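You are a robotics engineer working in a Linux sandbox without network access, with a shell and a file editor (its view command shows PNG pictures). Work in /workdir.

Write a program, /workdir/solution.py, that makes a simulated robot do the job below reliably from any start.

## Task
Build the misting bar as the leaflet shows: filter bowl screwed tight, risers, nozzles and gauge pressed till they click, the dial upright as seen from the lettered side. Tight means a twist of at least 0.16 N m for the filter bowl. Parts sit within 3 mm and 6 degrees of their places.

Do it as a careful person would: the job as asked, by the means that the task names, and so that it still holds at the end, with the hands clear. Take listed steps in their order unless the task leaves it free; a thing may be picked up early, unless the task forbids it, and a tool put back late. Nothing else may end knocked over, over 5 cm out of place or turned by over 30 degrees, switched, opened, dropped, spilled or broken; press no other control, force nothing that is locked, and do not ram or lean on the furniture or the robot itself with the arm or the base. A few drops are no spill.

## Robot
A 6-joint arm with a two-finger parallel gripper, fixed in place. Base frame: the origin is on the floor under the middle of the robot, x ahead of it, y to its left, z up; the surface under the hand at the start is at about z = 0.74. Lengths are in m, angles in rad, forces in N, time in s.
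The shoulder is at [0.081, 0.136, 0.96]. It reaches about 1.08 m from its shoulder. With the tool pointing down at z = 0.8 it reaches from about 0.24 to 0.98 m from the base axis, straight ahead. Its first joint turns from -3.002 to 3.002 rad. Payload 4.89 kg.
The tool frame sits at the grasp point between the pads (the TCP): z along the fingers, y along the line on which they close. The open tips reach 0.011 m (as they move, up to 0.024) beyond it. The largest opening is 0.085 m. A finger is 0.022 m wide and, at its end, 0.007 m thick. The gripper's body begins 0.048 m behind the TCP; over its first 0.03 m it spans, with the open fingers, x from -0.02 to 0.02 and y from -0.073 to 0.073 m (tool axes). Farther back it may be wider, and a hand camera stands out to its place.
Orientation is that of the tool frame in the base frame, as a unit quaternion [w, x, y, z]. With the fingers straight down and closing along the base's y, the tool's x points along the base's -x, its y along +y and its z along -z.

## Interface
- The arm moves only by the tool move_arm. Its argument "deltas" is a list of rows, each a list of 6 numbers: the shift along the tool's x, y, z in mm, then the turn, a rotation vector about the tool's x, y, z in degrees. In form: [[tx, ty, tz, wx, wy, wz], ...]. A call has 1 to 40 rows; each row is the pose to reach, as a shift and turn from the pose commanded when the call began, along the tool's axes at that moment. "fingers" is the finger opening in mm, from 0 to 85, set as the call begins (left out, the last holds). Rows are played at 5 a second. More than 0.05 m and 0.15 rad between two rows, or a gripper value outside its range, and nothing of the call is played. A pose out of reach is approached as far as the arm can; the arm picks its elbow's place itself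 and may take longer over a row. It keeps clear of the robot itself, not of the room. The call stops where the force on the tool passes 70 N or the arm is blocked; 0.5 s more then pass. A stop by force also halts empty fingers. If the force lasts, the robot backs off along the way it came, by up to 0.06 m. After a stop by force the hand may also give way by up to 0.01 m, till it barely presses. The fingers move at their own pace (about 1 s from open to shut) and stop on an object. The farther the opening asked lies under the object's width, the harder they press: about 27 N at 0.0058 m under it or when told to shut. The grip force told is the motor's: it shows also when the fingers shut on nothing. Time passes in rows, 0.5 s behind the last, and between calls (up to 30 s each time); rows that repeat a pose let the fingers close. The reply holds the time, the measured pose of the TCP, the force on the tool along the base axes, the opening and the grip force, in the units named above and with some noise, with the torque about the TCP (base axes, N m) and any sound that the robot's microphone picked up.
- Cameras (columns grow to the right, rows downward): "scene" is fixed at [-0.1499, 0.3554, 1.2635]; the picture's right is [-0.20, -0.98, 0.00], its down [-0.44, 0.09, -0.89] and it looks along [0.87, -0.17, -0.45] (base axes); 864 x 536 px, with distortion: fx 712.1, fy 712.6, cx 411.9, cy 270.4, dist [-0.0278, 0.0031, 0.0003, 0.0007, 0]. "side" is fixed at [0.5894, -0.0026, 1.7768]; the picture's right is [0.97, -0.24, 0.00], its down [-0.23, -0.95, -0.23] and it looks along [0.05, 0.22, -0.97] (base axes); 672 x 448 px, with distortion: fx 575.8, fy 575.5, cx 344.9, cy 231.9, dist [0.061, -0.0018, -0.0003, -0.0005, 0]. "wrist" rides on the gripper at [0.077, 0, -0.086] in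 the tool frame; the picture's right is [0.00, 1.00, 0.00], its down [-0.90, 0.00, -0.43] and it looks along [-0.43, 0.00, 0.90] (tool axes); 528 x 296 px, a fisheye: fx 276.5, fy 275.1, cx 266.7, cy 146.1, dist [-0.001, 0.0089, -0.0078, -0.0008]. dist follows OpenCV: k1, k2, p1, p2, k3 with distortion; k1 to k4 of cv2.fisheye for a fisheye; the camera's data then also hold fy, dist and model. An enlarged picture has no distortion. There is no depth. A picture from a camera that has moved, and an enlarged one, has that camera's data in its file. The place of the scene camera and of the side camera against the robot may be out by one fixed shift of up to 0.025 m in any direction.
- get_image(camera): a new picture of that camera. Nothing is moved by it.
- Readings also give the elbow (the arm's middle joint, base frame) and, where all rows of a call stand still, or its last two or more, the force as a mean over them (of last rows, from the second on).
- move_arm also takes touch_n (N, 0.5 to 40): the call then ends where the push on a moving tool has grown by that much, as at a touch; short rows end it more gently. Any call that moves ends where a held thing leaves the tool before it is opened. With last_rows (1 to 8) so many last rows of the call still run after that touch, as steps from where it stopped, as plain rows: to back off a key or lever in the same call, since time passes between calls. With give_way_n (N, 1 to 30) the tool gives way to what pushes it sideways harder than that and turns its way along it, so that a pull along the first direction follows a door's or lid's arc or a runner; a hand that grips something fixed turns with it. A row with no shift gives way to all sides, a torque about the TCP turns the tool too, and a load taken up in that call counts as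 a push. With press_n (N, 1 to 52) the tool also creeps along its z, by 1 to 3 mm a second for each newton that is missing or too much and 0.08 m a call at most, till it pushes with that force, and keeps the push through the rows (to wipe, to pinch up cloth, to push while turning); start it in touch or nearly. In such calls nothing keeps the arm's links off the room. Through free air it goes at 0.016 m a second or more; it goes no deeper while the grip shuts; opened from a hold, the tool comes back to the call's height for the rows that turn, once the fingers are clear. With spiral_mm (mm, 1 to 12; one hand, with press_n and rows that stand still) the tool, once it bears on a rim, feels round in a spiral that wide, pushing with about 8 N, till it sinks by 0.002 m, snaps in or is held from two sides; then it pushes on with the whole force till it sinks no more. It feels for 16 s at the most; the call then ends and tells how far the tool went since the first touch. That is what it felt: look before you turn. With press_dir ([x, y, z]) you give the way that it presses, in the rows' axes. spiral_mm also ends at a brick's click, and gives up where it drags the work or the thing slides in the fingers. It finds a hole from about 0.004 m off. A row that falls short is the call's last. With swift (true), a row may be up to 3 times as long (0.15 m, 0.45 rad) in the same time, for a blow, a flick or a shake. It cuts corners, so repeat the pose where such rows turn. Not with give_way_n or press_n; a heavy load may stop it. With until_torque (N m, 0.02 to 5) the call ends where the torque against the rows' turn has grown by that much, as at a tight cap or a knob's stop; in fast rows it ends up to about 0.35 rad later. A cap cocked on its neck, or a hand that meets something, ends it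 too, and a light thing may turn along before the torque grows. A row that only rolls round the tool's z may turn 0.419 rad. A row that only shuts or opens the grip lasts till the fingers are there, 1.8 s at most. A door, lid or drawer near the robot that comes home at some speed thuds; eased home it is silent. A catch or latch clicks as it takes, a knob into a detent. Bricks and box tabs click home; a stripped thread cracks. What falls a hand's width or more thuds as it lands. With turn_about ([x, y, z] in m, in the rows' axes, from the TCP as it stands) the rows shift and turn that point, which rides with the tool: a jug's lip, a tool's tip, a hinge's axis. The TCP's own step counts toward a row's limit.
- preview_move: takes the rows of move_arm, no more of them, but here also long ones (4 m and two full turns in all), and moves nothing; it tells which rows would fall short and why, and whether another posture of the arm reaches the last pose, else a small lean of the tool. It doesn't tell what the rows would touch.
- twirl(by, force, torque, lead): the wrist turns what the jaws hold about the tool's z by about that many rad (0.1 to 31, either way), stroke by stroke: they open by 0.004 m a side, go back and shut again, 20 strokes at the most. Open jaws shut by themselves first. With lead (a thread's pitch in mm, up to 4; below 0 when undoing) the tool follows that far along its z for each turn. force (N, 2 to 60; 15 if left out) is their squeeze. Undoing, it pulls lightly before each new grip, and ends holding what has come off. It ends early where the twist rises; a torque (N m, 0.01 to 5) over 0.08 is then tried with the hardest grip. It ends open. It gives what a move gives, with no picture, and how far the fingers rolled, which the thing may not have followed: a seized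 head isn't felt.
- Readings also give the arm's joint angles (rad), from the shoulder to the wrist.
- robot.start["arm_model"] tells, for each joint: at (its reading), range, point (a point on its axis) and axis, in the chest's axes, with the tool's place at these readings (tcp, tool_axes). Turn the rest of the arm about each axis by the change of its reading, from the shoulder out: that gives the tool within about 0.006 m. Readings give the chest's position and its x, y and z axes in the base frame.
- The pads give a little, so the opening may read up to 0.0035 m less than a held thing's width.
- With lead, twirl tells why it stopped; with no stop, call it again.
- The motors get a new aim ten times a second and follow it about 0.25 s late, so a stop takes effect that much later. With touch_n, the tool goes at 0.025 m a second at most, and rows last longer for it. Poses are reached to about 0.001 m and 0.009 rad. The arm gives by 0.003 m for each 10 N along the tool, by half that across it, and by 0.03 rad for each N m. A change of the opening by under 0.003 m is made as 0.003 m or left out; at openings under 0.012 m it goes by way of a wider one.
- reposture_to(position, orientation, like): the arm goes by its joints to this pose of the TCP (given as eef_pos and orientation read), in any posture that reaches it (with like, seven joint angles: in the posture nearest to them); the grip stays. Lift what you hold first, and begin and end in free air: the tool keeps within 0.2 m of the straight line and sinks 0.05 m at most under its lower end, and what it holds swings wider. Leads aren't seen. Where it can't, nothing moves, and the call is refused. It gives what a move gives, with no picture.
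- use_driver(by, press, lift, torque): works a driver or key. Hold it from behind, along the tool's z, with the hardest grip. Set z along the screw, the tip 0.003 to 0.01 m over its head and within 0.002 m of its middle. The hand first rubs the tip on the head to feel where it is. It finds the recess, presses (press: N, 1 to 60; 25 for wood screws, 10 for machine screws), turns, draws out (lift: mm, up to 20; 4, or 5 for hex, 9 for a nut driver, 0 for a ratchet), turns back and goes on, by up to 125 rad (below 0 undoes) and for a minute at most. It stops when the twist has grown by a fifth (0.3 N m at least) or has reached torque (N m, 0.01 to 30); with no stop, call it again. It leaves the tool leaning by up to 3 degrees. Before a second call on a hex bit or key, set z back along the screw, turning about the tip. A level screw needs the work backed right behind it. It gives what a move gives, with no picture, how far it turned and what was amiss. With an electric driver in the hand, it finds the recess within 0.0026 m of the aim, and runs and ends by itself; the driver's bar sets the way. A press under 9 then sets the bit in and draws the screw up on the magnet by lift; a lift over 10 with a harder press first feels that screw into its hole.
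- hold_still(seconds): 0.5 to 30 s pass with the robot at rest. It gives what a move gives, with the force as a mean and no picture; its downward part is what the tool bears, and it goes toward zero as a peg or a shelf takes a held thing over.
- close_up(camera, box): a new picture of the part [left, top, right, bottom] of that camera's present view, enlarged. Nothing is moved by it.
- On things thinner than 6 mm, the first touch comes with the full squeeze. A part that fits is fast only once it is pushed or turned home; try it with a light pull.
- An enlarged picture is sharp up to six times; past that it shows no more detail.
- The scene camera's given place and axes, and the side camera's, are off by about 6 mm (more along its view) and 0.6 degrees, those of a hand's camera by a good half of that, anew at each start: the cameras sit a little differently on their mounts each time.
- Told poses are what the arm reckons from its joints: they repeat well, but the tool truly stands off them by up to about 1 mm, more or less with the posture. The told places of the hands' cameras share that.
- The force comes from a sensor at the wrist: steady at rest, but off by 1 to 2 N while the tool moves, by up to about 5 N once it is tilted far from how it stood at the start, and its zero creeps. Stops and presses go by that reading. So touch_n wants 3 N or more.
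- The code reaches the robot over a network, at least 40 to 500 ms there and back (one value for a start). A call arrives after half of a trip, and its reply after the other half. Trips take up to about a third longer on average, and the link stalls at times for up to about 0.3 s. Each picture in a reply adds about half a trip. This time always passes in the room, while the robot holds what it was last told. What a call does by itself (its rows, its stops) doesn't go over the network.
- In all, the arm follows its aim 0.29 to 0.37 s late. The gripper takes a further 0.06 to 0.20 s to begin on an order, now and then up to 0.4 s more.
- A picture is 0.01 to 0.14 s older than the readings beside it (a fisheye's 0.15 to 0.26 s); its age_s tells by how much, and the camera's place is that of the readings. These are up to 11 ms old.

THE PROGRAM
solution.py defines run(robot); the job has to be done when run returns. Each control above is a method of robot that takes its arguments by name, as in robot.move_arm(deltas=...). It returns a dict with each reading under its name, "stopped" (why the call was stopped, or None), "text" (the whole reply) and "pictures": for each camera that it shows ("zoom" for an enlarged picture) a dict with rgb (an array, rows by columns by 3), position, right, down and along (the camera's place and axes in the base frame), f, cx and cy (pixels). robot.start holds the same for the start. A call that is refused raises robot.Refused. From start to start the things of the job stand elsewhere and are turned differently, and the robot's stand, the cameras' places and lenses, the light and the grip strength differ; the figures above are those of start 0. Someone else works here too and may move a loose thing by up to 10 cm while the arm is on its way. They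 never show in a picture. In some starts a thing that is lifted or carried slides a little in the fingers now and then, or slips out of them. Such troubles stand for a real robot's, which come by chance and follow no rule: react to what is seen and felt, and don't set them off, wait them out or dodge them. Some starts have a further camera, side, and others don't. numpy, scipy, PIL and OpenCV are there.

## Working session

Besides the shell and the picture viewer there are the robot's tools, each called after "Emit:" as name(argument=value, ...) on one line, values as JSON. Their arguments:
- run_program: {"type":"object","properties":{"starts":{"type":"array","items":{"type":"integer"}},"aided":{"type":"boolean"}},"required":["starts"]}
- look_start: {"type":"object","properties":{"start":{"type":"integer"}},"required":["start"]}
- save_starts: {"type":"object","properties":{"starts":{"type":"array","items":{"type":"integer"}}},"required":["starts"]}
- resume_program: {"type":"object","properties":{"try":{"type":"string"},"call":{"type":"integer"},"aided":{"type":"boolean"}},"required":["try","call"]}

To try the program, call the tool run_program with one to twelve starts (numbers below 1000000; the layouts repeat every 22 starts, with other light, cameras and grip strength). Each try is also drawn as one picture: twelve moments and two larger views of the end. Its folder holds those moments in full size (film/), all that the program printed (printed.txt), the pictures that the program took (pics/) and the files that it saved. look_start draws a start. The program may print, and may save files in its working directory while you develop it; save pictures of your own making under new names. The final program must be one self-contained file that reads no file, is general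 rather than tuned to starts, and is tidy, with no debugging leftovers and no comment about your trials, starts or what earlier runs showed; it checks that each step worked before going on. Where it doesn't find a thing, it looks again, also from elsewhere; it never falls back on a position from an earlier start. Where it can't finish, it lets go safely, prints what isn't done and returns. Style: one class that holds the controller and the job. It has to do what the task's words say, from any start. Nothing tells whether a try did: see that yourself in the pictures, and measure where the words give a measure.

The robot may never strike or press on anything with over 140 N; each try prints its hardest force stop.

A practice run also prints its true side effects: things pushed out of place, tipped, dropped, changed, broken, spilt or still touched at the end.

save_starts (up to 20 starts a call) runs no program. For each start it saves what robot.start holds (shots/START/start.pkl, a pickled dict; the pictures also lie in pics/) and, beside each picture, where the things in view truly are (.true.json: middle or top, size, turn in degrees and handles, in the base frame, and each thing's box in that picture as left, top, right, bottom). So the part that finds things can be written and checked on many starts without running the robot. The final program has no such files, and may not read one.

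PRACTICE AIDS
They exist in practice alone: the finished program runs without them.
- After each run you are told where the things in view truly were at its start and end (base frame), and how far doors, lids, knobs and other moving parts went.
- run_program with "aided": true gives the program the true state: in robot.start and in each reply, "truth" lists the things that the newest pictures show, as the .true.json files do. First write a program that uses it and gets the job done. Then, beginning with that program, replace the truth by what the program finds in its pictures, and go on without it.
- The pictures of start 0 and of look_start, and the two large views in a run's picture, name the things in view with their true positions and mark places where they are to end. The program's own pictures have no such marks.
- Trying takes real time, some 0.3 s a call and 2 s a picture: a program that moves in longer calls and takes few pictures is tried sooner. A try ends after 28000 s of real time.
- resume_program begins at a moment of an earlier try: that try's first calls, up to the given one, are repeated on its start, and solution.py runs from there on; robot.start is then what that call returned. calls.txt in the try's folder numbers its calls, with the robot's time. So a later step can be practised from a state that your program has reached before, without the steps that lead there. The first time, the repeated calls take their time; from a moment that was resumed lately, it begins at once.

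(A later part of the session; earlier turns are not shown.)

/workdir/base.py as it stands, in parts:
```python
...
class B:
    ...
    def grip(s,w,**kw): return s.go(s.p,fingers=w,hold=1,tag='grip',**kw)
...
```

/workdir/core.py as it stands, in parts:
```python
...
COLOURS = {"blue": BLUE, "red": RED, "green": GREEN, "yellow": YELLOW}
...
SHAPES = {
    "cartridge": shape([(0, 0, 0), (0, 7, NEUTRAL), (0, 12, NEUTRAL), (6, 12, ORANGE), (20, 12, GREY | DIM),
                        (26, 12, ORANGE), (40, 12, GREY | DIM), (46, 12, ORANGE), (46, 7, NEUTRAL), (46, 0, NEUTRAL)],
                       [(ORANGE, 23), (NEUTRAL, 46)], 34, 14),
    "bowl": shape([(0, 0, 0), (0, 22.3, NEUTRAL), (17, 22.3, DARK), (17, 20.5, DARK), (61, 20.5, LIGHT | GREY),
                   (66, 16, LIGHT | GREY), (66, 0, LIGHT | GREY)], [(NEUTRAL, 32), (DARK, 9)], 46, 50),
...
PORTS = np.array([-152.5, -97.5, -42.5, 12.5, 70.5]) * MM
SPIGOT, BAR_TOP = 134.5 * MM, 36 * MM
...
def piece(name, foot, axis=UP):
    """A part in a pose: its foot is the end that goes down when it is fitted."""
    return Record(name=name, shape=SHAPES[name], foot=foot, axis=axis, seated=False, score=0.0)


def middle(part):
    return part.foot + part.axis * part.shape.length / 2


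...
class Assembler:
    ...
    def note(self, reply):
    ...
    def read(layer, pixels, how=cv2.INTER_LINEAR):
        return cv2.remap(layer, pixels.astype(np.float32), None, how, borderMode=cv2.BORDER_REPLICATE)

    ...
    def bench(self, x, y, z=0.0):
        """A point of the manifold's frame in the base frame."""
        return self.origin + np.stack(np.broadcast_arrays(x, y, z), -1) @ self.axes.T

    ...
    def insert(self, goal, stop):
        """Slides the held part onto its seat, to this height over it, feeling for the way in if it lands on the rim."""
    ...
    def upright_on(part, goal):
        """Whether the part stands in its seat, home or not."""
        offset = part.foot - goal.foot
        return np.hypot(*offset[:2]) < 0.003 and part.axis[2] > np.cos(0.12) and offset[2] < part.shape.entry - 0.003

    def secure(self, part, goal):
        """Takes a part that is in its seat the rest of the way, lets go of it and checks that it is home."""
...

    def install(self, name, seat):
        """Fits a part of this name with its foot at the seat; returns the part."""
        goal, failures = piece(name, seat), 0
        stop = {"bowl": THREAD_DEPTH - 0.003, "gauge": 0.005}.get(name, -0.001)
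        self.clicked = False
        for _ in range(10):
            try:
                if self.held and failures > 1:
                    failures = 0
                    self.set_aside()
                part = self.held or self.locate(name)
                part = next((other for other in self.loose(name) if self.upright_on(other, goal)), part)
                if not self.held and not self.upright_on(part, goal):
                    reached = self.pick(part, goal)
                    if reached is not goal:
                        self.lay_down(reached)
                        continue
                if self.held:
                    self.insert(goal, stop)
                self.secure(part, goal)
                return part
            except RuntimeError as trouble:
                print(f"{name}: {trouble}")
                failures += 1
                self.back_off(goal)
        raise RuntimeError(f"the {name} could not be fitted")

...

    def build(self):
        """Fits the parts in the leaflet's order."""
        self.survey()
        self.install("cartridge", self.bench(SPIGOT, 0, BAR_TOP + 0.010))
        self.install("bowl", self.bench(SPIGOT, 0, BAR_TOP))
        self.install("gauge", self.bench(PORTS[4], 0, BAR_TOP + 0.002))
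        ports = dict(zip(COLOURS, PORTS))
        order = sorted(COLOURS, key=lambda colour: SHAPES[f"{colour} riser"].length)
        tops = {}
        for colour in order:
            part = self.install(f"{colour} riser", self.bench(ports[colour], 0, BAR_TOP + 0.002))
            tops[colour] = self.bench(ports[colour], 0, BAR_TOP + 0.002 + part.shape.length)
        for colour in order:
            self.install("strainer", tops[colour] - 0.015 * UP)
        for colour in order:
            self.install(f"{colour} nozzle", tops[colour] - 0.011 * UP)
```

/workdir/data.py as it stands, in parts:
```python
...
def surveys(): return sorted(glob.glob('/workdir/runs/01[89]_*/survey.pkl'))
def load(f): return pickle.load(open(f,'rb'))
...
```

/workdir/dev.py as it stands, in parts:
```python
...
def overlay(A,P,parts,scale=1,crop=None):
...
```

```bash
cd /workdir; cat dev.py; cat t_plan.py; cat solution.py; cat mont.py; cat show.sh; ls runs | tail -30; cat t_det.py
```

```text
from core import *
import data, json, time, copy
from mont import mont
def mk(start=None):
    import pickle
    start=start or pickle.load(open('/workdir/shots/3/start.pkl','rb'))
    return Assembler(Record(start=start))
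def part(name,foot,axis=UP,fixed=False): return Record(name=name,shape=SHAPES[name],foot=np.array(foot,float),axis=np.array(axis,float),fixed=fixed)
def pic(A,c,wood=None):
    P=A.develop(c,wood); P.rgb=c['rgb']
    if 'w' in c: A.width=c['w']; A.mask_hand(P)
    return P
def loadpng(path):
    c=json.load(open(path[:-4]+'.json')); c['rgb']=cv2.imread(path)[...,::-1].copy(); return c
def overlay(A,P,parts,scale=1,crop=None):
    im=cv2.resize((255*(P.rgb[...,::-1]/255.)**0.8).astype(np.uint8),None,fx=scale,fy=scale,interpolation=cv2.INTER_CUBIC)
    im[cv2.resize(np.isfinite(P.near).astype(np.uint8),im.shape[1::-1])>0,0]=140
    for p in parts:
        k=A.sketch([p],P)
        for u in (k.pixels if k else []): cv2.circle(im,tuple(np.rint(((u+0.5)*scale-0.5)*16).astype(int).tolist()),18,(255,0,255),-1,cv2.LINE_AA,4)
    if crop:
        p=parts[0]; u=(A.project(P,p.foot+p.axis*p.shape.length/2)[0]*scale)
        im=cv2.getRectSubPix(im,(crop,crop),(float(u[0]),float(u[1])))
    return im
def truth_part(t):
    n=t['name'].replace('mist ','').replace('nozzle strainer','strainer').replace('filter ','').replace('pressure ','')
    if n not in SHAPES: return None
    y,ti=np.radians([t['yaw'],t['tilt']]); a=np.sin(ti)*heading(y)+np.cos(ti)*UP
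    return part(n,np.array(t['centre'])-a*SHAPES[n].length/2,a)
def manifold(A):
    W=lambda *v: A.origin+A.axes@np.array(v)
    return [part('port',W(x,0,BAR_TOP),fixed=True) for x in PORTS]+[part('spigot',W(SPIGOT,0,BAR_TOP),fixed=True)]

def residuals(A,p,pics,reach=0.0012):
    """signed outward offsets (mm) of edges, per contour: list of (h,r,kind,mean dh, mean dr)"""
    out={}
    for P in pics:
        k=A.sketch([p],P)
        if not k: continue
        found,w=A.edges(P,k,0,reach); o=k.points-p.foot; h=o@p.axis; rad=o-h[:,None]*p.axis; r=np.linalg.norm(rad,axis=1)
        e=dot(found-k.pixels,k.normal)*k.scale
        jh=dot(A.project(P,k.points+1e-4*p.axis)[0]-k.pixels,k.normal)*k.scale/1e-4; jr=dot(A.project(P,k.points+1e-4*unit(rad))[0]-k.pixels,k.normal)*k.scale/1e-4
        for i in range(len(h)):
            if w[i]<0.5: continue
            d=np.hypot(p.shape.h-h[i],p.shape.r-r[i]); key=('rim',int(d.argmin())) if d.min()<1e-5 else ('side',int(np.searchsorted(p.shape.h,h[i])))
            out.setdefault(key,[]).append((jh[i],jr[i],e[i]*1e3))
    return out
def report(shape,outs):
    keys=sorted({k for o in outs for k in o})
    for k in keys:
        v=np.array([x for o in outs for x in o.get(k,[])]); w=np.ones(len(v))
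        for _ in range(8):
            x=np.linalg.solve(v[:,:2].T*w@v[:,:2]+0.3*np.eye(2),v[:,:2].T@(w*v[:,2])); w=1/(1+((v[:,2]-v[:,:2]@x)/0.25)**2)
        print('  ',k,round(shape.h[k[1]]*1e3,1),round(shape.r[k[1]]*1e3,1),'n',len(v),'dh,dr',np.round(x,2),'w',round(w.mean(),2))
def showclasses(P):
    im=np.full(P.classes.shape+(3,),(90,0,90),np.uint8)
    for bit,c in ((DIM,(0,70,110)),(WOOD,(120,170,200)),(GREY,(130,130,130)),(LIGHT,(255,255,255)),(DARK,(0,0,0)),(ORANGE,(0,128,255)),(RED,(0,0,255)),(GREEN,(0,200,0)),(BLUE,(255,0,0)),(YELLOW,(0,255,255))):
        im[P.classes&bit>0]=c
    return im
def scene(i):
    import pickle
    f=data.surveys()[i]; d=data.load(f); A=mk(d['start']); A.mount,o,ax=pickle.load(open('/workdir/reg.pkl','rb'))[f]; A.place_manifold(o,ax)
    P=[pic(A,c) for c in d['pics'] if c['tag']=='survey']
    return A,P,d
from dev import *
import pickle,sys
for i in map(int,sys.argv[1:]):
    A=pickle.load(open(f'/tmp/A{i}.pkl','rb')); d=data.load(data.surveys()[i]); t=time.time()
    A.parts=[piece(p.name,p.foot,p.axis) for p in map(truth_part,d['truth']) if p]; A.origin[2]=0.74; A.place_manifold(A.origin,A.axes)
    for p in A.parts:
        if abs(p.axis[2])<0.2: p.foot[2]=0.74+p.shape.radius
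    ports=dict(zip(COLOURS,PORTS)); order=['red','yellow','blue','green']; top=lambda c:0.038+SHAPES[c+' riser'].length
    steps=[('cartridge',SPIGOT,.046),('bowl',SPIGOT,.036),('gauge',PORTS[4],.038)]+[(c+' riser',ports[c],.038) for c in order]+[('strainer',ports[c],top(c)-.015) for c in order]+[(c+' nozzle',ports[c],top(c)-.011) for c in order]
    out=[]
    for name,x,z in steps:
        p=A.loose(name)[0]; goal=piece(name,A.bench(x,0,z))
        try:
            pl=A.plan(p,goal); ax=p.axis@pl.R
            out.append(f"{name[0]}{name.split()[-1][:3]}:{pl.merit:.1f}/{np.degrees(np.arctan2(ax[0],-ax[2])):.0f}"+('' if pl.goal is goal else '*'))
        except RuntimeError as e: out.append(name+' FAIL')
        p.foot,p.axis,p.seated=goal.foot,UP,True
    print(i,*out,round(time.time()-t))
import sys; sys.path.insert(0,'/workdir')
from core import *
import pickle, time
from common import frame
def run(robot):
    A=Assembler(robot); T=robot.start['truth']
    seen={(t['name'],tuple(t['centre'])):t for t in T}
    o,a,R=frame(list(seen.values())); A.origin=np.r_[o,0.74]; A.axes=turn(a*UP); A.wall=0.36
    W=lambda *v: A.origin+A.axes@np.array(v)
    A.play(*A.line(A.p,A.R,np.r_[A.p[:2],max(A.p[2],1.08)],A.R,0.04))
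    out=[]
    def shot(tag,P,r):
        c=A.photo(P,r); c.update(tag=tag,p=A.p,R=A.R,q=A.q,w=A.width); out.append(c)
    t0=time.time()
    plan=[((0,0),(0,-0.3)),((0.22,0.05),(0.1,0.1)),((0.22,-0.05),(-0.6,0.1)),((0.2,0),(-0.1,-0.7)),((0,-0.1),(0,0.4)),((0,0.05),(-0.1,0.0)),
          ((-0.1,-0.05),(0.6,-0.1)),((-0.3,0),(0.1,-0.7)),((-0.3,0.1),(0,0)),((-0.3,-0.1),(0,0.4)),((-0.25,-0.05),(-0.6,0))]
    for k,(t,d) in enumerate(plan):
        ok=A.viewpoint(W(*t,0),0.46,A.axes@np.r_[d,1],roll=[0,1.5,1.5,0,-1.5,-1.5,0,1.5,1.5,0,0][k])
        if not ok: print(k,ok,np.round(A.q,1),np.round((A.p+A.R@LENS-A.origin)@A.axes,2),A.reply['clock'],A.reply['stopped'])
        if k==0: shot('wide',W(*t,0),3)
        shot('survey',W(*t,0),0.30)
        if k in (1,3,4,6,7): shot('cal',W(*[(0.09,0),(-0.1,0)][t[0]<0],0.04),0.09)
    for t in robot.get_image(camera='side').get('truth',[]): seen[(t['name'],tuple(t['centre']))]=t
    pickle.dump(dict(pics=out,truth=list(seen.values()),origin=A.origin,axes=A.axes,start=robot.start),open('survey.pkl','wb'))
    print('real',time.time()-t0)
import sys, cv2, numpy as np
def mont(ims,cols,out,scale=1):
    ims=[cv2.imread(i) if isinstance(i,str) else i for i in ims]
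    if scale!=1: ims=[cv2.resize(i,None,fx=scale,fy=scale,interpolation=cv2.INTER_AREA if scale<1 else cv2.INTER_CUBIC) for i in ims]
    h=max(i.shape[0] for i in ims); w=max(i.shape[1] for i in ims)
    rows=(len(ims)+cols-1)//cols
    M=np.zeros((rows*h,cols*w,3),np.uint8)
    for k,i in enumerate(ims): M[k//cols*h:k//cols*h+i.shape[0],k%cols*w:k%cols*w+i.shape[1]]=i
    cv2.imwrite(out,M)
if __name__=='__main__':
    mont(sys.argv[3:],int(sys.argv[1]),'/workdir/pics/m.png',float(sys.argv[2]))
#!/bin/bash
# show.sh [n zooms] [cols] [scale]
d=$(ls -d /workdir/runs/* | tail -1); cd $d; cut -c1-400 printed.txt | tail -${4:-40}; tail -1 calls.txt
[ -n "$1" ] && cd pics && python3 /workdir/mont.py ${2:-3} ${3:-0.6} $(ls *_zoom.png | tail -$1)
003_start0
004_start0
005_start3
006_start3
007_start3
008_start3
009_start3
010_start3
011_start3
012_start3
013_start3
014_start3
015_start3
016_start3
017_start3
018_start101
018_start102
019_start103
019_start104
019_start105
019_start106
019_start107
019_start108
019_start109
019_start110
019_start111
019_start112
from dev import *
import sys,pickle
ims=[]
for i in map(int,sys.argv[1:]):
    A,P,d=scene(i); t=time.time(); A.find_racks(P); A.find_clutter(P); A.find_parts(KIT,P); t1=time.time(); A.map_obstacles(P)
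    print(i,'racks',len(A.racks),round(A.table_end,3),round(A.table_front,3),round(t1-t),round(time.time()-t1),len(A.parts))
    T=[p for p in map(truth_part,d['truth']) if p]; out=[]
    for p in A.parts:
        tr=min([q for q in T if q.name==p.name],key=lambda q:np.linalg.norm(middle(q)-middle(p)),default=None)
        e=np.linalg.norm(middle(tr)-middle(p))*1e3 if tr else 999; an=np.degrees(np.arccos(np.clip(tr.axis@p.axis,-1,1))) if tr else 0
        if e>3.5 or an>8 or p.score<0.6: out.append(f'{p.name} {p.score:.2f} {e:.1f}mm {an:.0f}d;')
    print('   ',*out)
    H=((A.distances<0)*np.arange(1,len(A.distances)+1)[:,None,None]).max(0)
    im=cv2.resize(cv2.applyColorMap((H*5).astype(np.uint8),cv2.COLORMAP_JET),None,fx=2,fy=2,interpolation=cv2.INTER_NEAREST)
    for p in A.parts:
        u=[tuple(np.rint((((x-A.origin)@A.axes)[:2]-MAP_CORNER)/CELL).astype(int).tolist()) for x in (p.foot,p.foot+p.axis*p.shape.length)]
        cv2.line(im,u[0],u[1],(255,255,255),int(p.shape.radius*2/CELL))
    cv2.imwrite(f'pics/h{i}.png',im[::-1])
    A.robot=None; pickle.dump(A,open(f'/tmp/A{i}.pkl','wb'))
```

View /workdir/start0/pics/000_scene.png

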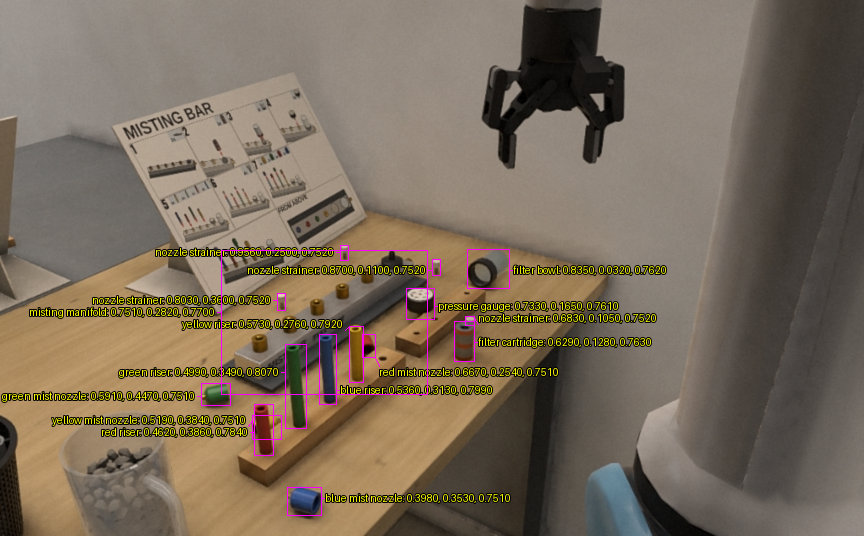

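```bash
cd /workdir; head -5 runs/019_start103/calls.txt; tail -3 runs/019_start103/calls.txt; head -30 runs/017_start3/calls.txt | cut -c1-200; ls runs/019_start103; cat data.py; cat common.py | head -40; python3 - <<'E'
import data
d=data.load(data.surveys()[0])
for t in d['truth'][:30]: print(t)
print(d['start'].keys())
E
```

```text
1 1.4 s move_arm
2 4.3 s move_arm
3 4.8 s close_up
4 5.5 s close_up
5 10.0 s move_arm
28 57.4 s move_arm
29 58.1 s close_up
30 58.9 s get_image
1 1.1 s hold_still
2 2.4 s move_arm
3 4.7 s move_arm
4 6.0 s move_arm
5 7.1 s hold_still
6 8.0 s move_arm
7 9.7 s move_arm
8 9.8 s close_up
9 12.2 s move_arm
10 13.5 s move_arm
11 13.6 s close_up
12 14.7 s hold_still
13 15.8 s move_arm
14 17.9 s move_arm
15 19.7 s move_arm
16 19.8 s close_up
17 19.9 s close_up
18 23.3 s move_arm
19 24.4 s hold_still
20 27.3 s move_arm
21 28.4 s hold_still
22 30.4 s move_arm
23 31.6 s move_arm
24 32.6 s hold_still
25 32.8 s close_up
26 33.9 s hold_still
27 35.0 s hold_still
28 36.1 s move_arm
29 39.4 s move_arm
30 40.3 s move_arm
calls.txt
film
film.png
pics
printed.txt
solution.py
survey.pkl
import pickle,glob,numpy as np,cv2
def surveys(): return sorted(glob.glob('/workdir/runs/01[89]_*/survey.pkl'))
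def load(f): return pickle.load(open(f,'rb'))
def pj(c,P):
    q=(np.asarray(P)-c['position'])@np.array([c['right'],c['down'],c['along']]).T
    return q[...,:2]/q[...,2:]*c['f']+[c['cx'],c['cy']]
import pickle, json, numpy as np, cv2
def things(s):
    T={}
    for c in ['scene','side','wrist']:
        try: L=json.load(open(f'/workdir/shots/{s}/pics/000_{c}.true.json'))['things']
        except FileNotFoundError: continue
        for t in L: T[(t['name'],tuple(t['centre']))]=t
    return list(T.values())
def frame(T):
    rs=[t for t in T if 'riser' in t['name']]
    a=np.radians(np.round(rs[0]['yaw']/45)*45);R=np.array([[np.cos(a),-np.sin(a)],[np.sin(a),np.cos(a)]])
    c=np.mean([t['centre'][:2] for t in rs],0)
    return c-R@np.array([-0.2,-0.1305]),a,R
{'name': 'nozzle strainer', 'centre': [0.251, -0.381, 0.752], 'size': [0.012, 0.012, 0.024], 'yaw': -137.0, 'tilt': 0, 'foot_top_z': [0.74, 0.764]}
{'name': 'nozzle strainer', 'centre': [0.457, -0.572, 0.752], 'size': [0.012, 0.012, 0.024], 'yaw': -69.0, 'tilt': 0, 'foot_top_z': [0.74, 0.764]}
{'name': 'nozzle strainer', 'centre': [0.104, -0.523, 0.752], 'size': [0.012, 0.012, 0.024], 'yaw': -12.0, 'tilt': 0, 'foot_top_z': [0.74, 0.764]}
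{'name': 'nozzle strainer', 'centre': [0.155, -0.926, 0.752], 'size': [0.012, 0.012, 0.024], 'yaw': -153.0, 'tilt': 0, 'foot_top_z': [0.74, 0.764]}
{'name': 'filter cartridge', 'centre': [0.037, -0.623, 0.763], 'size': [0.024, 0.024, 0.046], 'yaw': -129.0, 'tilt': 0, 'foot_top_z': [0.74, 0.786]}
{'name': 'blue riser', 'centre': [0.277, -0.501, 0.799], 'size': [0.014, 0.014, 0.099], 'yaw': -135.0, 'tilt': 0, 'foot_top_z': [0.75, 0.849]}
{'name': 'blue mist nozzle', 'centre': [0.485, -0.507, 0.751], 'size': [0.022, 0.022, 0.031], 'yaw': 9.0, 'tilt': 90, 'foot_top_z': [0.74, 0.762]}
{'name': 'red riser', 'centre': [0.351, -0.427, 0.784], 'size': [0.014, 0.014, 0.069], 'yaw': -135.0, 'tilt': 0, 'foot_top_z': [0.75, 0.819]}
{'name': 'red mist nozzle', 'centre': [0.523, -0.578, 0.751], 'size': [0.022, 0.022, 0.031], 'yaw': -54.0, 'tilt': 90, 'foot_top_z': [0.74, 0.762]}
{'name': 'green riser', 'centre': [0.314, -0.464, 0.807], 'size': [0.014, 0.014, 0.114], 'yaw': -135.0, 'tilt': 0, 'foot_top_z': [0.75, 0.864]}
{'name': 'green mist nozzle', 'centre': [0.345, -0.806, 0.751], 'size': [0.022, 0.022, 0.031], 'yaw': 65.0, 'tilt': 90, 'foot_top_z': [0.74, 0.762]}
{'name': 'yellow riser', 'centre': [0.241, -0.537, 0.792], 'size': [0.014, 0.014, 0.084], 'yaw': -135.0, 'tilt': 0, 'foot_top_z': [0.75, 0.834]}
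{'name': 'yellow mist nozzle', 'centre': [0.61, -0.715, 0.751], 'size': [0.022, 0.022, 0.031], 'yaw': -58.0, 'tilt': 90, 'foot_top_z': [0.74, 0.762]}
{'name': 'pressure gauge', 'centre': [0.375, -0.755, 0.761], 'size': [0.04, 0.04, 0.042], 'yaw': 55.0, 'tilt': 0, 'foot_top_z': [0.74, 0.782]}
{'name': 'filter bowl', 'centre': [0.071, -0.895, 0.762], 'size': [0.045, 0.045, 0.066], 'yaw': 96.0, 'tilt': 92, 'foot_top_z': [0.738, 0.786]}
{'name': 'pumice jug', 'centre': [0.458, -0.329, 0.803], 'size': [0.123, 0.084, 0.125], 'yaw': 135.0, 'tilt': 0, 'foot_top_z': [0.74, 0.865], 'handles': [[0.419, -0.291, 0.811]]}
dict_keys(['stopped', 'text', 'clock', 'eef_pos', 'orientation', 'force', 'torque', 'gripper_width', 'gripper_force', 'joint angles', 'elbow', 'chest position', 'chest axes', 'truth', 'pictures', 'arm_model'])
```

```bash
cd /workdir; df -h . | tail -1; du -sh runs; cp core.py core_v2.py
python3 - <<'E'
s=open('core.py').read()
i=s.index('    def build(self):')
s=s[:i]+'''    def steps(self):
        """The parts in the leaflet's order, each in the pose in which it is to end."""
        steps = [("cartridge", SPIGOT, 0.010), ("bowl", SPIGOT, 0.0), ("gauge", PORTS[4], 0.002)]
        risers = sorted((SHAPES[f"{colour} riser"].length + 0.002, colour, x) for colour, x in zip(COLOURS, PORTS))
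        steps += [(f"{colour} riser", x, 0.002) for _, colour, x in risers]
        steps += [("strainer", x, top - 0.015) for top, _, x in risers]
        steps += [(f"{colour} nozzle", x, top - 0.011) for top, colour, x in risers]
        return [piece(name, self.bench(x, 0, BAR_TOP + z)) for name, x, z in steps]

    def done(self, goal):
        return any(part.seated and part.name == goal.name and self.upright_on(part, goal) for part in self.parts)

    def build(self):
        """Fits the parts in the leaflet's order."""
        if not self.parts:
            self.survey()
        for goal in self.steps():
            if not self.done(goal):
                self.install(goal)
'''
s=s.replace('''    def install(self, name, seat):
        """Fits a part of this name with its foot at the seat; returns the part."""
        goal, failures = piece(name, seat), 0
''','''    def install(self, goal):
        """Fits a part of the goal's kind in the goal's pose."""
        name, failures = goal.name, 0
''').replace('''                self.secure(part, goal)
                return part
''','''                return self.secure(part, goal)
''')
open('core.py','w').write(s)
E
cat > devlog.py <<'E'
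from core import *
import core, pickle, time, json, os, functools, traceback
from dev import truth_part, overlay
LOG=None
def log(*a):
    print(*a,file=LOG,flush=True)
class Proxy:
    def __init__(s,robot,n=0): s.r=robot; s.start=robot.start; s.n=n; s.Refused=robot.Refused; s.truth=[]; s.A=None; s.last=None; s.clock=0; s.pn=0
    def __getattr__(s,name):
        f=getattr(s.r,name)
        def call(**kw):
            try: rep=f(**kw)
            except s.Refused as e:
                log('REFUSED',name,e); raise
            s.n+=1; s.clock=rep.get('clock',s.clock)
            if rep.get('truth'): s.truth=rep['truth']
            if name=='close_up': s.last=rep['pictures']['zoom']; s.pn+=1
            if name=='move_arm':
                o={k:(np.round(v,2).tolist() if k=='press_dir' else round(v,1)) for k,v in kw.items() if k!='deltas'}
                A=s.A; P=(np.array(rep['eef_pos'])-A.origin)@A.axes*1e3
                extra={k:v for k,v in rep.items() if k not in('stopped','text','clock','eef_pos','orientation','force','torque','gripper_width','gripper_force','joint angles','elbow','chest position','chest axes','truth','pictures','mean force')}
                log(f"      #{s.n} t{s.clock:.0f} n{len(kw['deltas'])}",o or '',np.round(P,1),'F',np.round(rep['force'],1),'Tz',round(rep['torque'][2],2),'w',round(rep['gripper_width']*1e3,1),rep['stopped'] or '',extra or '')
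            return rep
        return call
class Dev(Assembler):
    def B(s,p): return np.round((p-s.origin)@s.axes*1e3,1)
    def desc(s,p): return f"{p.name} foot{s.B(p.foot)} ax{np.round(p.axis@s.axes,2)} sc{p.score:.2f}"
    def vs(s,p):
        T=[q for q in map(truth_part,s.robot.truth) if q and q.name==p.name]
        if not T: return ''
        q=min(T,key=lambda q:np.linalg.norm(middle(q)-middle(p)))
        return f"err{np.round((middle(p)-middle(q))@s.axes*1e3,1)} {np.degrees(np.arccos(np.clip(p.axis@q.axis,-1,1))):.0f}d"
    def photo(s,*a):
        P=super().photo(*a); P.rgb=s.robot.last['rgb']; P.n=s.robot.n; s.pics=s.pics[-3:]+[P]; return P
    def draw(s,tag,part,pics):
        for P in pics:
            try: cv2.imwrite(f'ov/{P.n:04d}_{tag}.jpg',overlay(s,P,[part]),[1,85])
            except Exception as e: log('draw',e)
    def dump(s,tag,**kw):
        st={k:v for k,v in s.__dict__.items() if k not in('robot','pics','reply','distances')}
        pics=[Record(**{**P.__dict__,'blurred':{},'tones':P.tones.astype(np.float16)}) for P in kw.pop('pics')]
        pickle.dump(dict(state=st,pics=pics,truth=s.robot.truth,**kw),open(f'ov/{s.robot.n:04d}_{tag}.pkl','wb'))
    def study(s,part,*a,**k):
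        before=piece(part.name,part.foot,part.axis); n=s.robot.n
        try: return super().study(part,*a,**k)
        finally:
            pics=[P for P in s.pics if P.n>n]; log('   study',s.desc(part),s.vs(part)); s.draw('study',part,pics)
            if s.keep: s.dump('study',pics=pics,part=part,before=before)
    def check_grip(s,*a,**k):
        part=s.held; before=piece(part.name,part.foot,part.axis); g=s.grip; f0=g.foot
        P=super().check_grip(*a,**k)
        log('   grip',s.desc(part),'moved',np.round((s.grip.foot-f0)*1e3,1),'phi',round(np.degrees(np.arctan2(g.axis[0],-g.axis[2])),1),s.vs(part)); s.draw('grip',part,[P])
        if s.keep: s.dump('grip',pics=[P],part=part,before=before)
        return P
    def plan(s,part,goal,*a,**k):
        t=time.process_time(); r=super().plan(part,goal,*a,**k); ax=part.axis@r.R
        log(f"   plan merit {r.merit:.2f} phi {np.degrees(np.arctan2(ax[0],-ax[2])):.0f} tilt {np.degrees(np.arccos(-r.R[2,2])):.0f} open {r.opening*1e3:.0f}",'' if r.goal is goal else 'VIA '+s.desc(r.goal),f'{time.process_time()-t:.1f}s'); return r
    def dial_error(s,*a):
        e=super().dial_error(*a); log('   dial',round(np.degrees(e),1)); return e
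    def checkpoint(s):
        st={k:v for k,v in s.__dict__.items() if k not in('robot','pics')}; st['reply']=None
        pickle.dump(st,open(f'ck_{s.robot.n}.pkl','wb')); log(f'CHECKPOINT {s.robot.n}')
    def install(s,goal):
        if s.only is not None and s.count>=s.only: raise KeyboardInterrupt
        s.count+=1; s.checkpoint(); log('INSTALL',s.desc(goal)); t=s.robot.clock
        r=super().install(goal); log(f'DONE {goal.name} {s.robot.clock-t:.0f}s'); return r
    def survey(s):
        super().survey(); log('SURVEY',np.round(s.origin,4),np.round(s.mount*1e3,1),len(s.parts),'racks',len(s.racks))
        for p in s.parts: log('   ',s.desc(p))
def traced(name):
    f=getattr(Dev,name)
    @functools.wraps(f)
    def g(s,*a,**k):
        log('  >',name)
        try: return f(s,*a,**k)
        except RuntimeError as e:
            log('  !',name,e); raise
    setattr(Dev,name,g)
for n in 'locate pick clasp release bring insert secure stroke push set_dial tighten lay_down set_aside back_off take_stock nudge inspect'.split():
    if hasattr(Dev,n): traced(n)
def run(robot,ck=None,only=None,keep=False):
    global LOG
    LOG=open('log.txt','w'); os.makedirs('ov',exist_ok=True); t=time.time()
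    R=Proxy(robot,int(ck.split('_')[-1][:-4]) if ck else 0)
    if ck:
        A=Dev.__new__(Dev); A.__dict__.update(pickle.load(open(ck,'rb'))); A.robot=R
        for p in A.parts+A.fittings: p.shape=SHAPES[p.name]
        A.note(robot.start)
    else: A=Dev(R)
    R.A=A; A.pics=[]; A.only=only; A.count=0; A.keep=keep
    try: A.work() if hasattr(A,'work') else A.build()
    except KeyboardInterrupt: A.checkpoint()
    except Exception: log(traceback.format_exc()); print(traceback.format_exc()[-600:])
    print(f'calls {R.n} pics {R.pn} clock {R.clock:.0f} real {time.time()-t:.0f} cpu {time.process_time():.0f}')
E
cat > solution.py <<'E'
import sys; sys.path.insert(0,'/workdir')
import devlog
def run(robot): devlog.run(robot,keep=True)
E
python3 -c "import devlog"
```

```text
/dev/vda        252G  2.1G   80G   3% /
463M	runs
```

Emit:
run_program(starts=[0], aided=true)

```text
start 0: the program ran to its end; ended at 1284 s after 452 calls; force stops 0; side effects: none; picture: runs/020_start0/film.png
truly, at the start (base frame, m): nozzle strainer middle [0.87, 0.11, 0.752], turned 108.0 degrees; nozzle strainer middle [0.683, 0.105, 0.752], turned 121.0 degrees; nozzle strainer middle [0.956, 0.25, 0.752], turned 73.0 degrees; nozzle strainer middle [0.803, 0.36, 0.752], turned -39.0 degrees; filter cartridge middle [0.629, 0.128, 0.763], turned 88.0 degrees; blue riser middle [0.536, 0.313, 0.799], turned -45.0 degrees; blue mist nozzle middle [0.398, 0.353, 0.751], turned 58.0 degrees; red riser middle [0.462, 0.386, 0.784], turned -45.0 degrees; red mist nozzle middle [0.667, 0.254, 0.751], turned 3.0 degrees; green riser middle [0.499, 0.349, 0.807], turned -45.0 degrees; green mist nozzle middle [0.591, 0.447, 0.751], turned 101.0 degrees; yellow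 riser middle [0.573, 0.276, 0.792], turned -45.0 degrees; yellow mist nozzle middle [0.519, 0.384, 0.751], turned -65.0 degrees; pressure gauge middle [0.733, 0.165, 0.761], turned -177.0 degrees; filter bowl middle [0.835, 0.032, 0.762], turned -43.0 degrees; misting manifold middle [0.751, 0.282, 0.77], turned -45.0 degrees
truly, at the end (base frame, m): nozzle strainer middle [0.759, 0.273, 0.859], turned 123.0 degrees; nozzle strainer middle [0.681, 0.351, 0.844], turned 137.0 degrees; nozzle strainer middle [0.641, 0.389, 0.874], turned 146.0 degrees; nozzle strainer middle [0.721, 0.312, 0.889], turned -38.0 degrees; filter cartridge middle [0.846, 0.188, 0.809], turned 105.0 degrees; blue riser middle [0.642, 0.389, 0.828], turned -44.0 degrees; blue mist nozzle middle [0.398, 0.353, 0.751], turned 58.0 degrees; red riser middle [0.681, 0.35, 0.813], turned -60.0 degrees; red mist nozzle middle [0.681, 0.351, 0.851], turned -166.0 degrees; green riser middle [0.72, 0.312, 0.835], turned -60.0 degrees; green mist nozzle middle [0.591, 0.447, 0.751], turned 101.0 degrees; yellow riser middle [0.759, 0.273, 0.82], turned -44.0 degrees; yellow mist nozzle middle [0.519, 0.384, 0.751], turned -65.0 degrees; pressure gauge middle [0.801, 0.233, 0.799], turned -44.0 degrees; filter bowl middle [0.846, 0.188, 0.809], turned -164.0 degrees
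bowl: it does not go in
bowl: it does not go in
bowl: the fingers met something
yellow nozzle: there is no way to grasp it
yellow nozzle: there is no way to grasp it
yellow nozzle: there is no way to grasp it
yellow nozzle: there is no way to grasp it
yellow nozzle: there is no way to grasp it
yellow nozzle: there is no way to grasp it
yellow nozzle: there is no way to grasp it
yellow nozzle: there is no way to grasp it
yellow nozzle: there is no way to grasp it
yellow nozzle: there is no way to grasp it
Traceback (most recent call last):
  File "/workdir/devlog.py", line 91, in run
    try: A.work() if hasattr(A,'work') else A.build()
                                            ~~~~~~~^^
  File "/workdir/core.py", line 1335, in build
    self.install(goal)
    ~~~~~~~~~~~~^^^^^^
  File "/workdir/devlog.py", line 66, in install
    r=super().install(goal); log(f'DONE {goal.name} {s.robot.clock-t:.0f}s'); return r
  File "/workdir/core.py", line 1295, in install
    raise RuntimeError(f"the {name} could not be fitted")
RuntimeError: the yellow nozzle could not be fitted

calls 452 pics 96 clock 1283 real 1475 cpu 391
```

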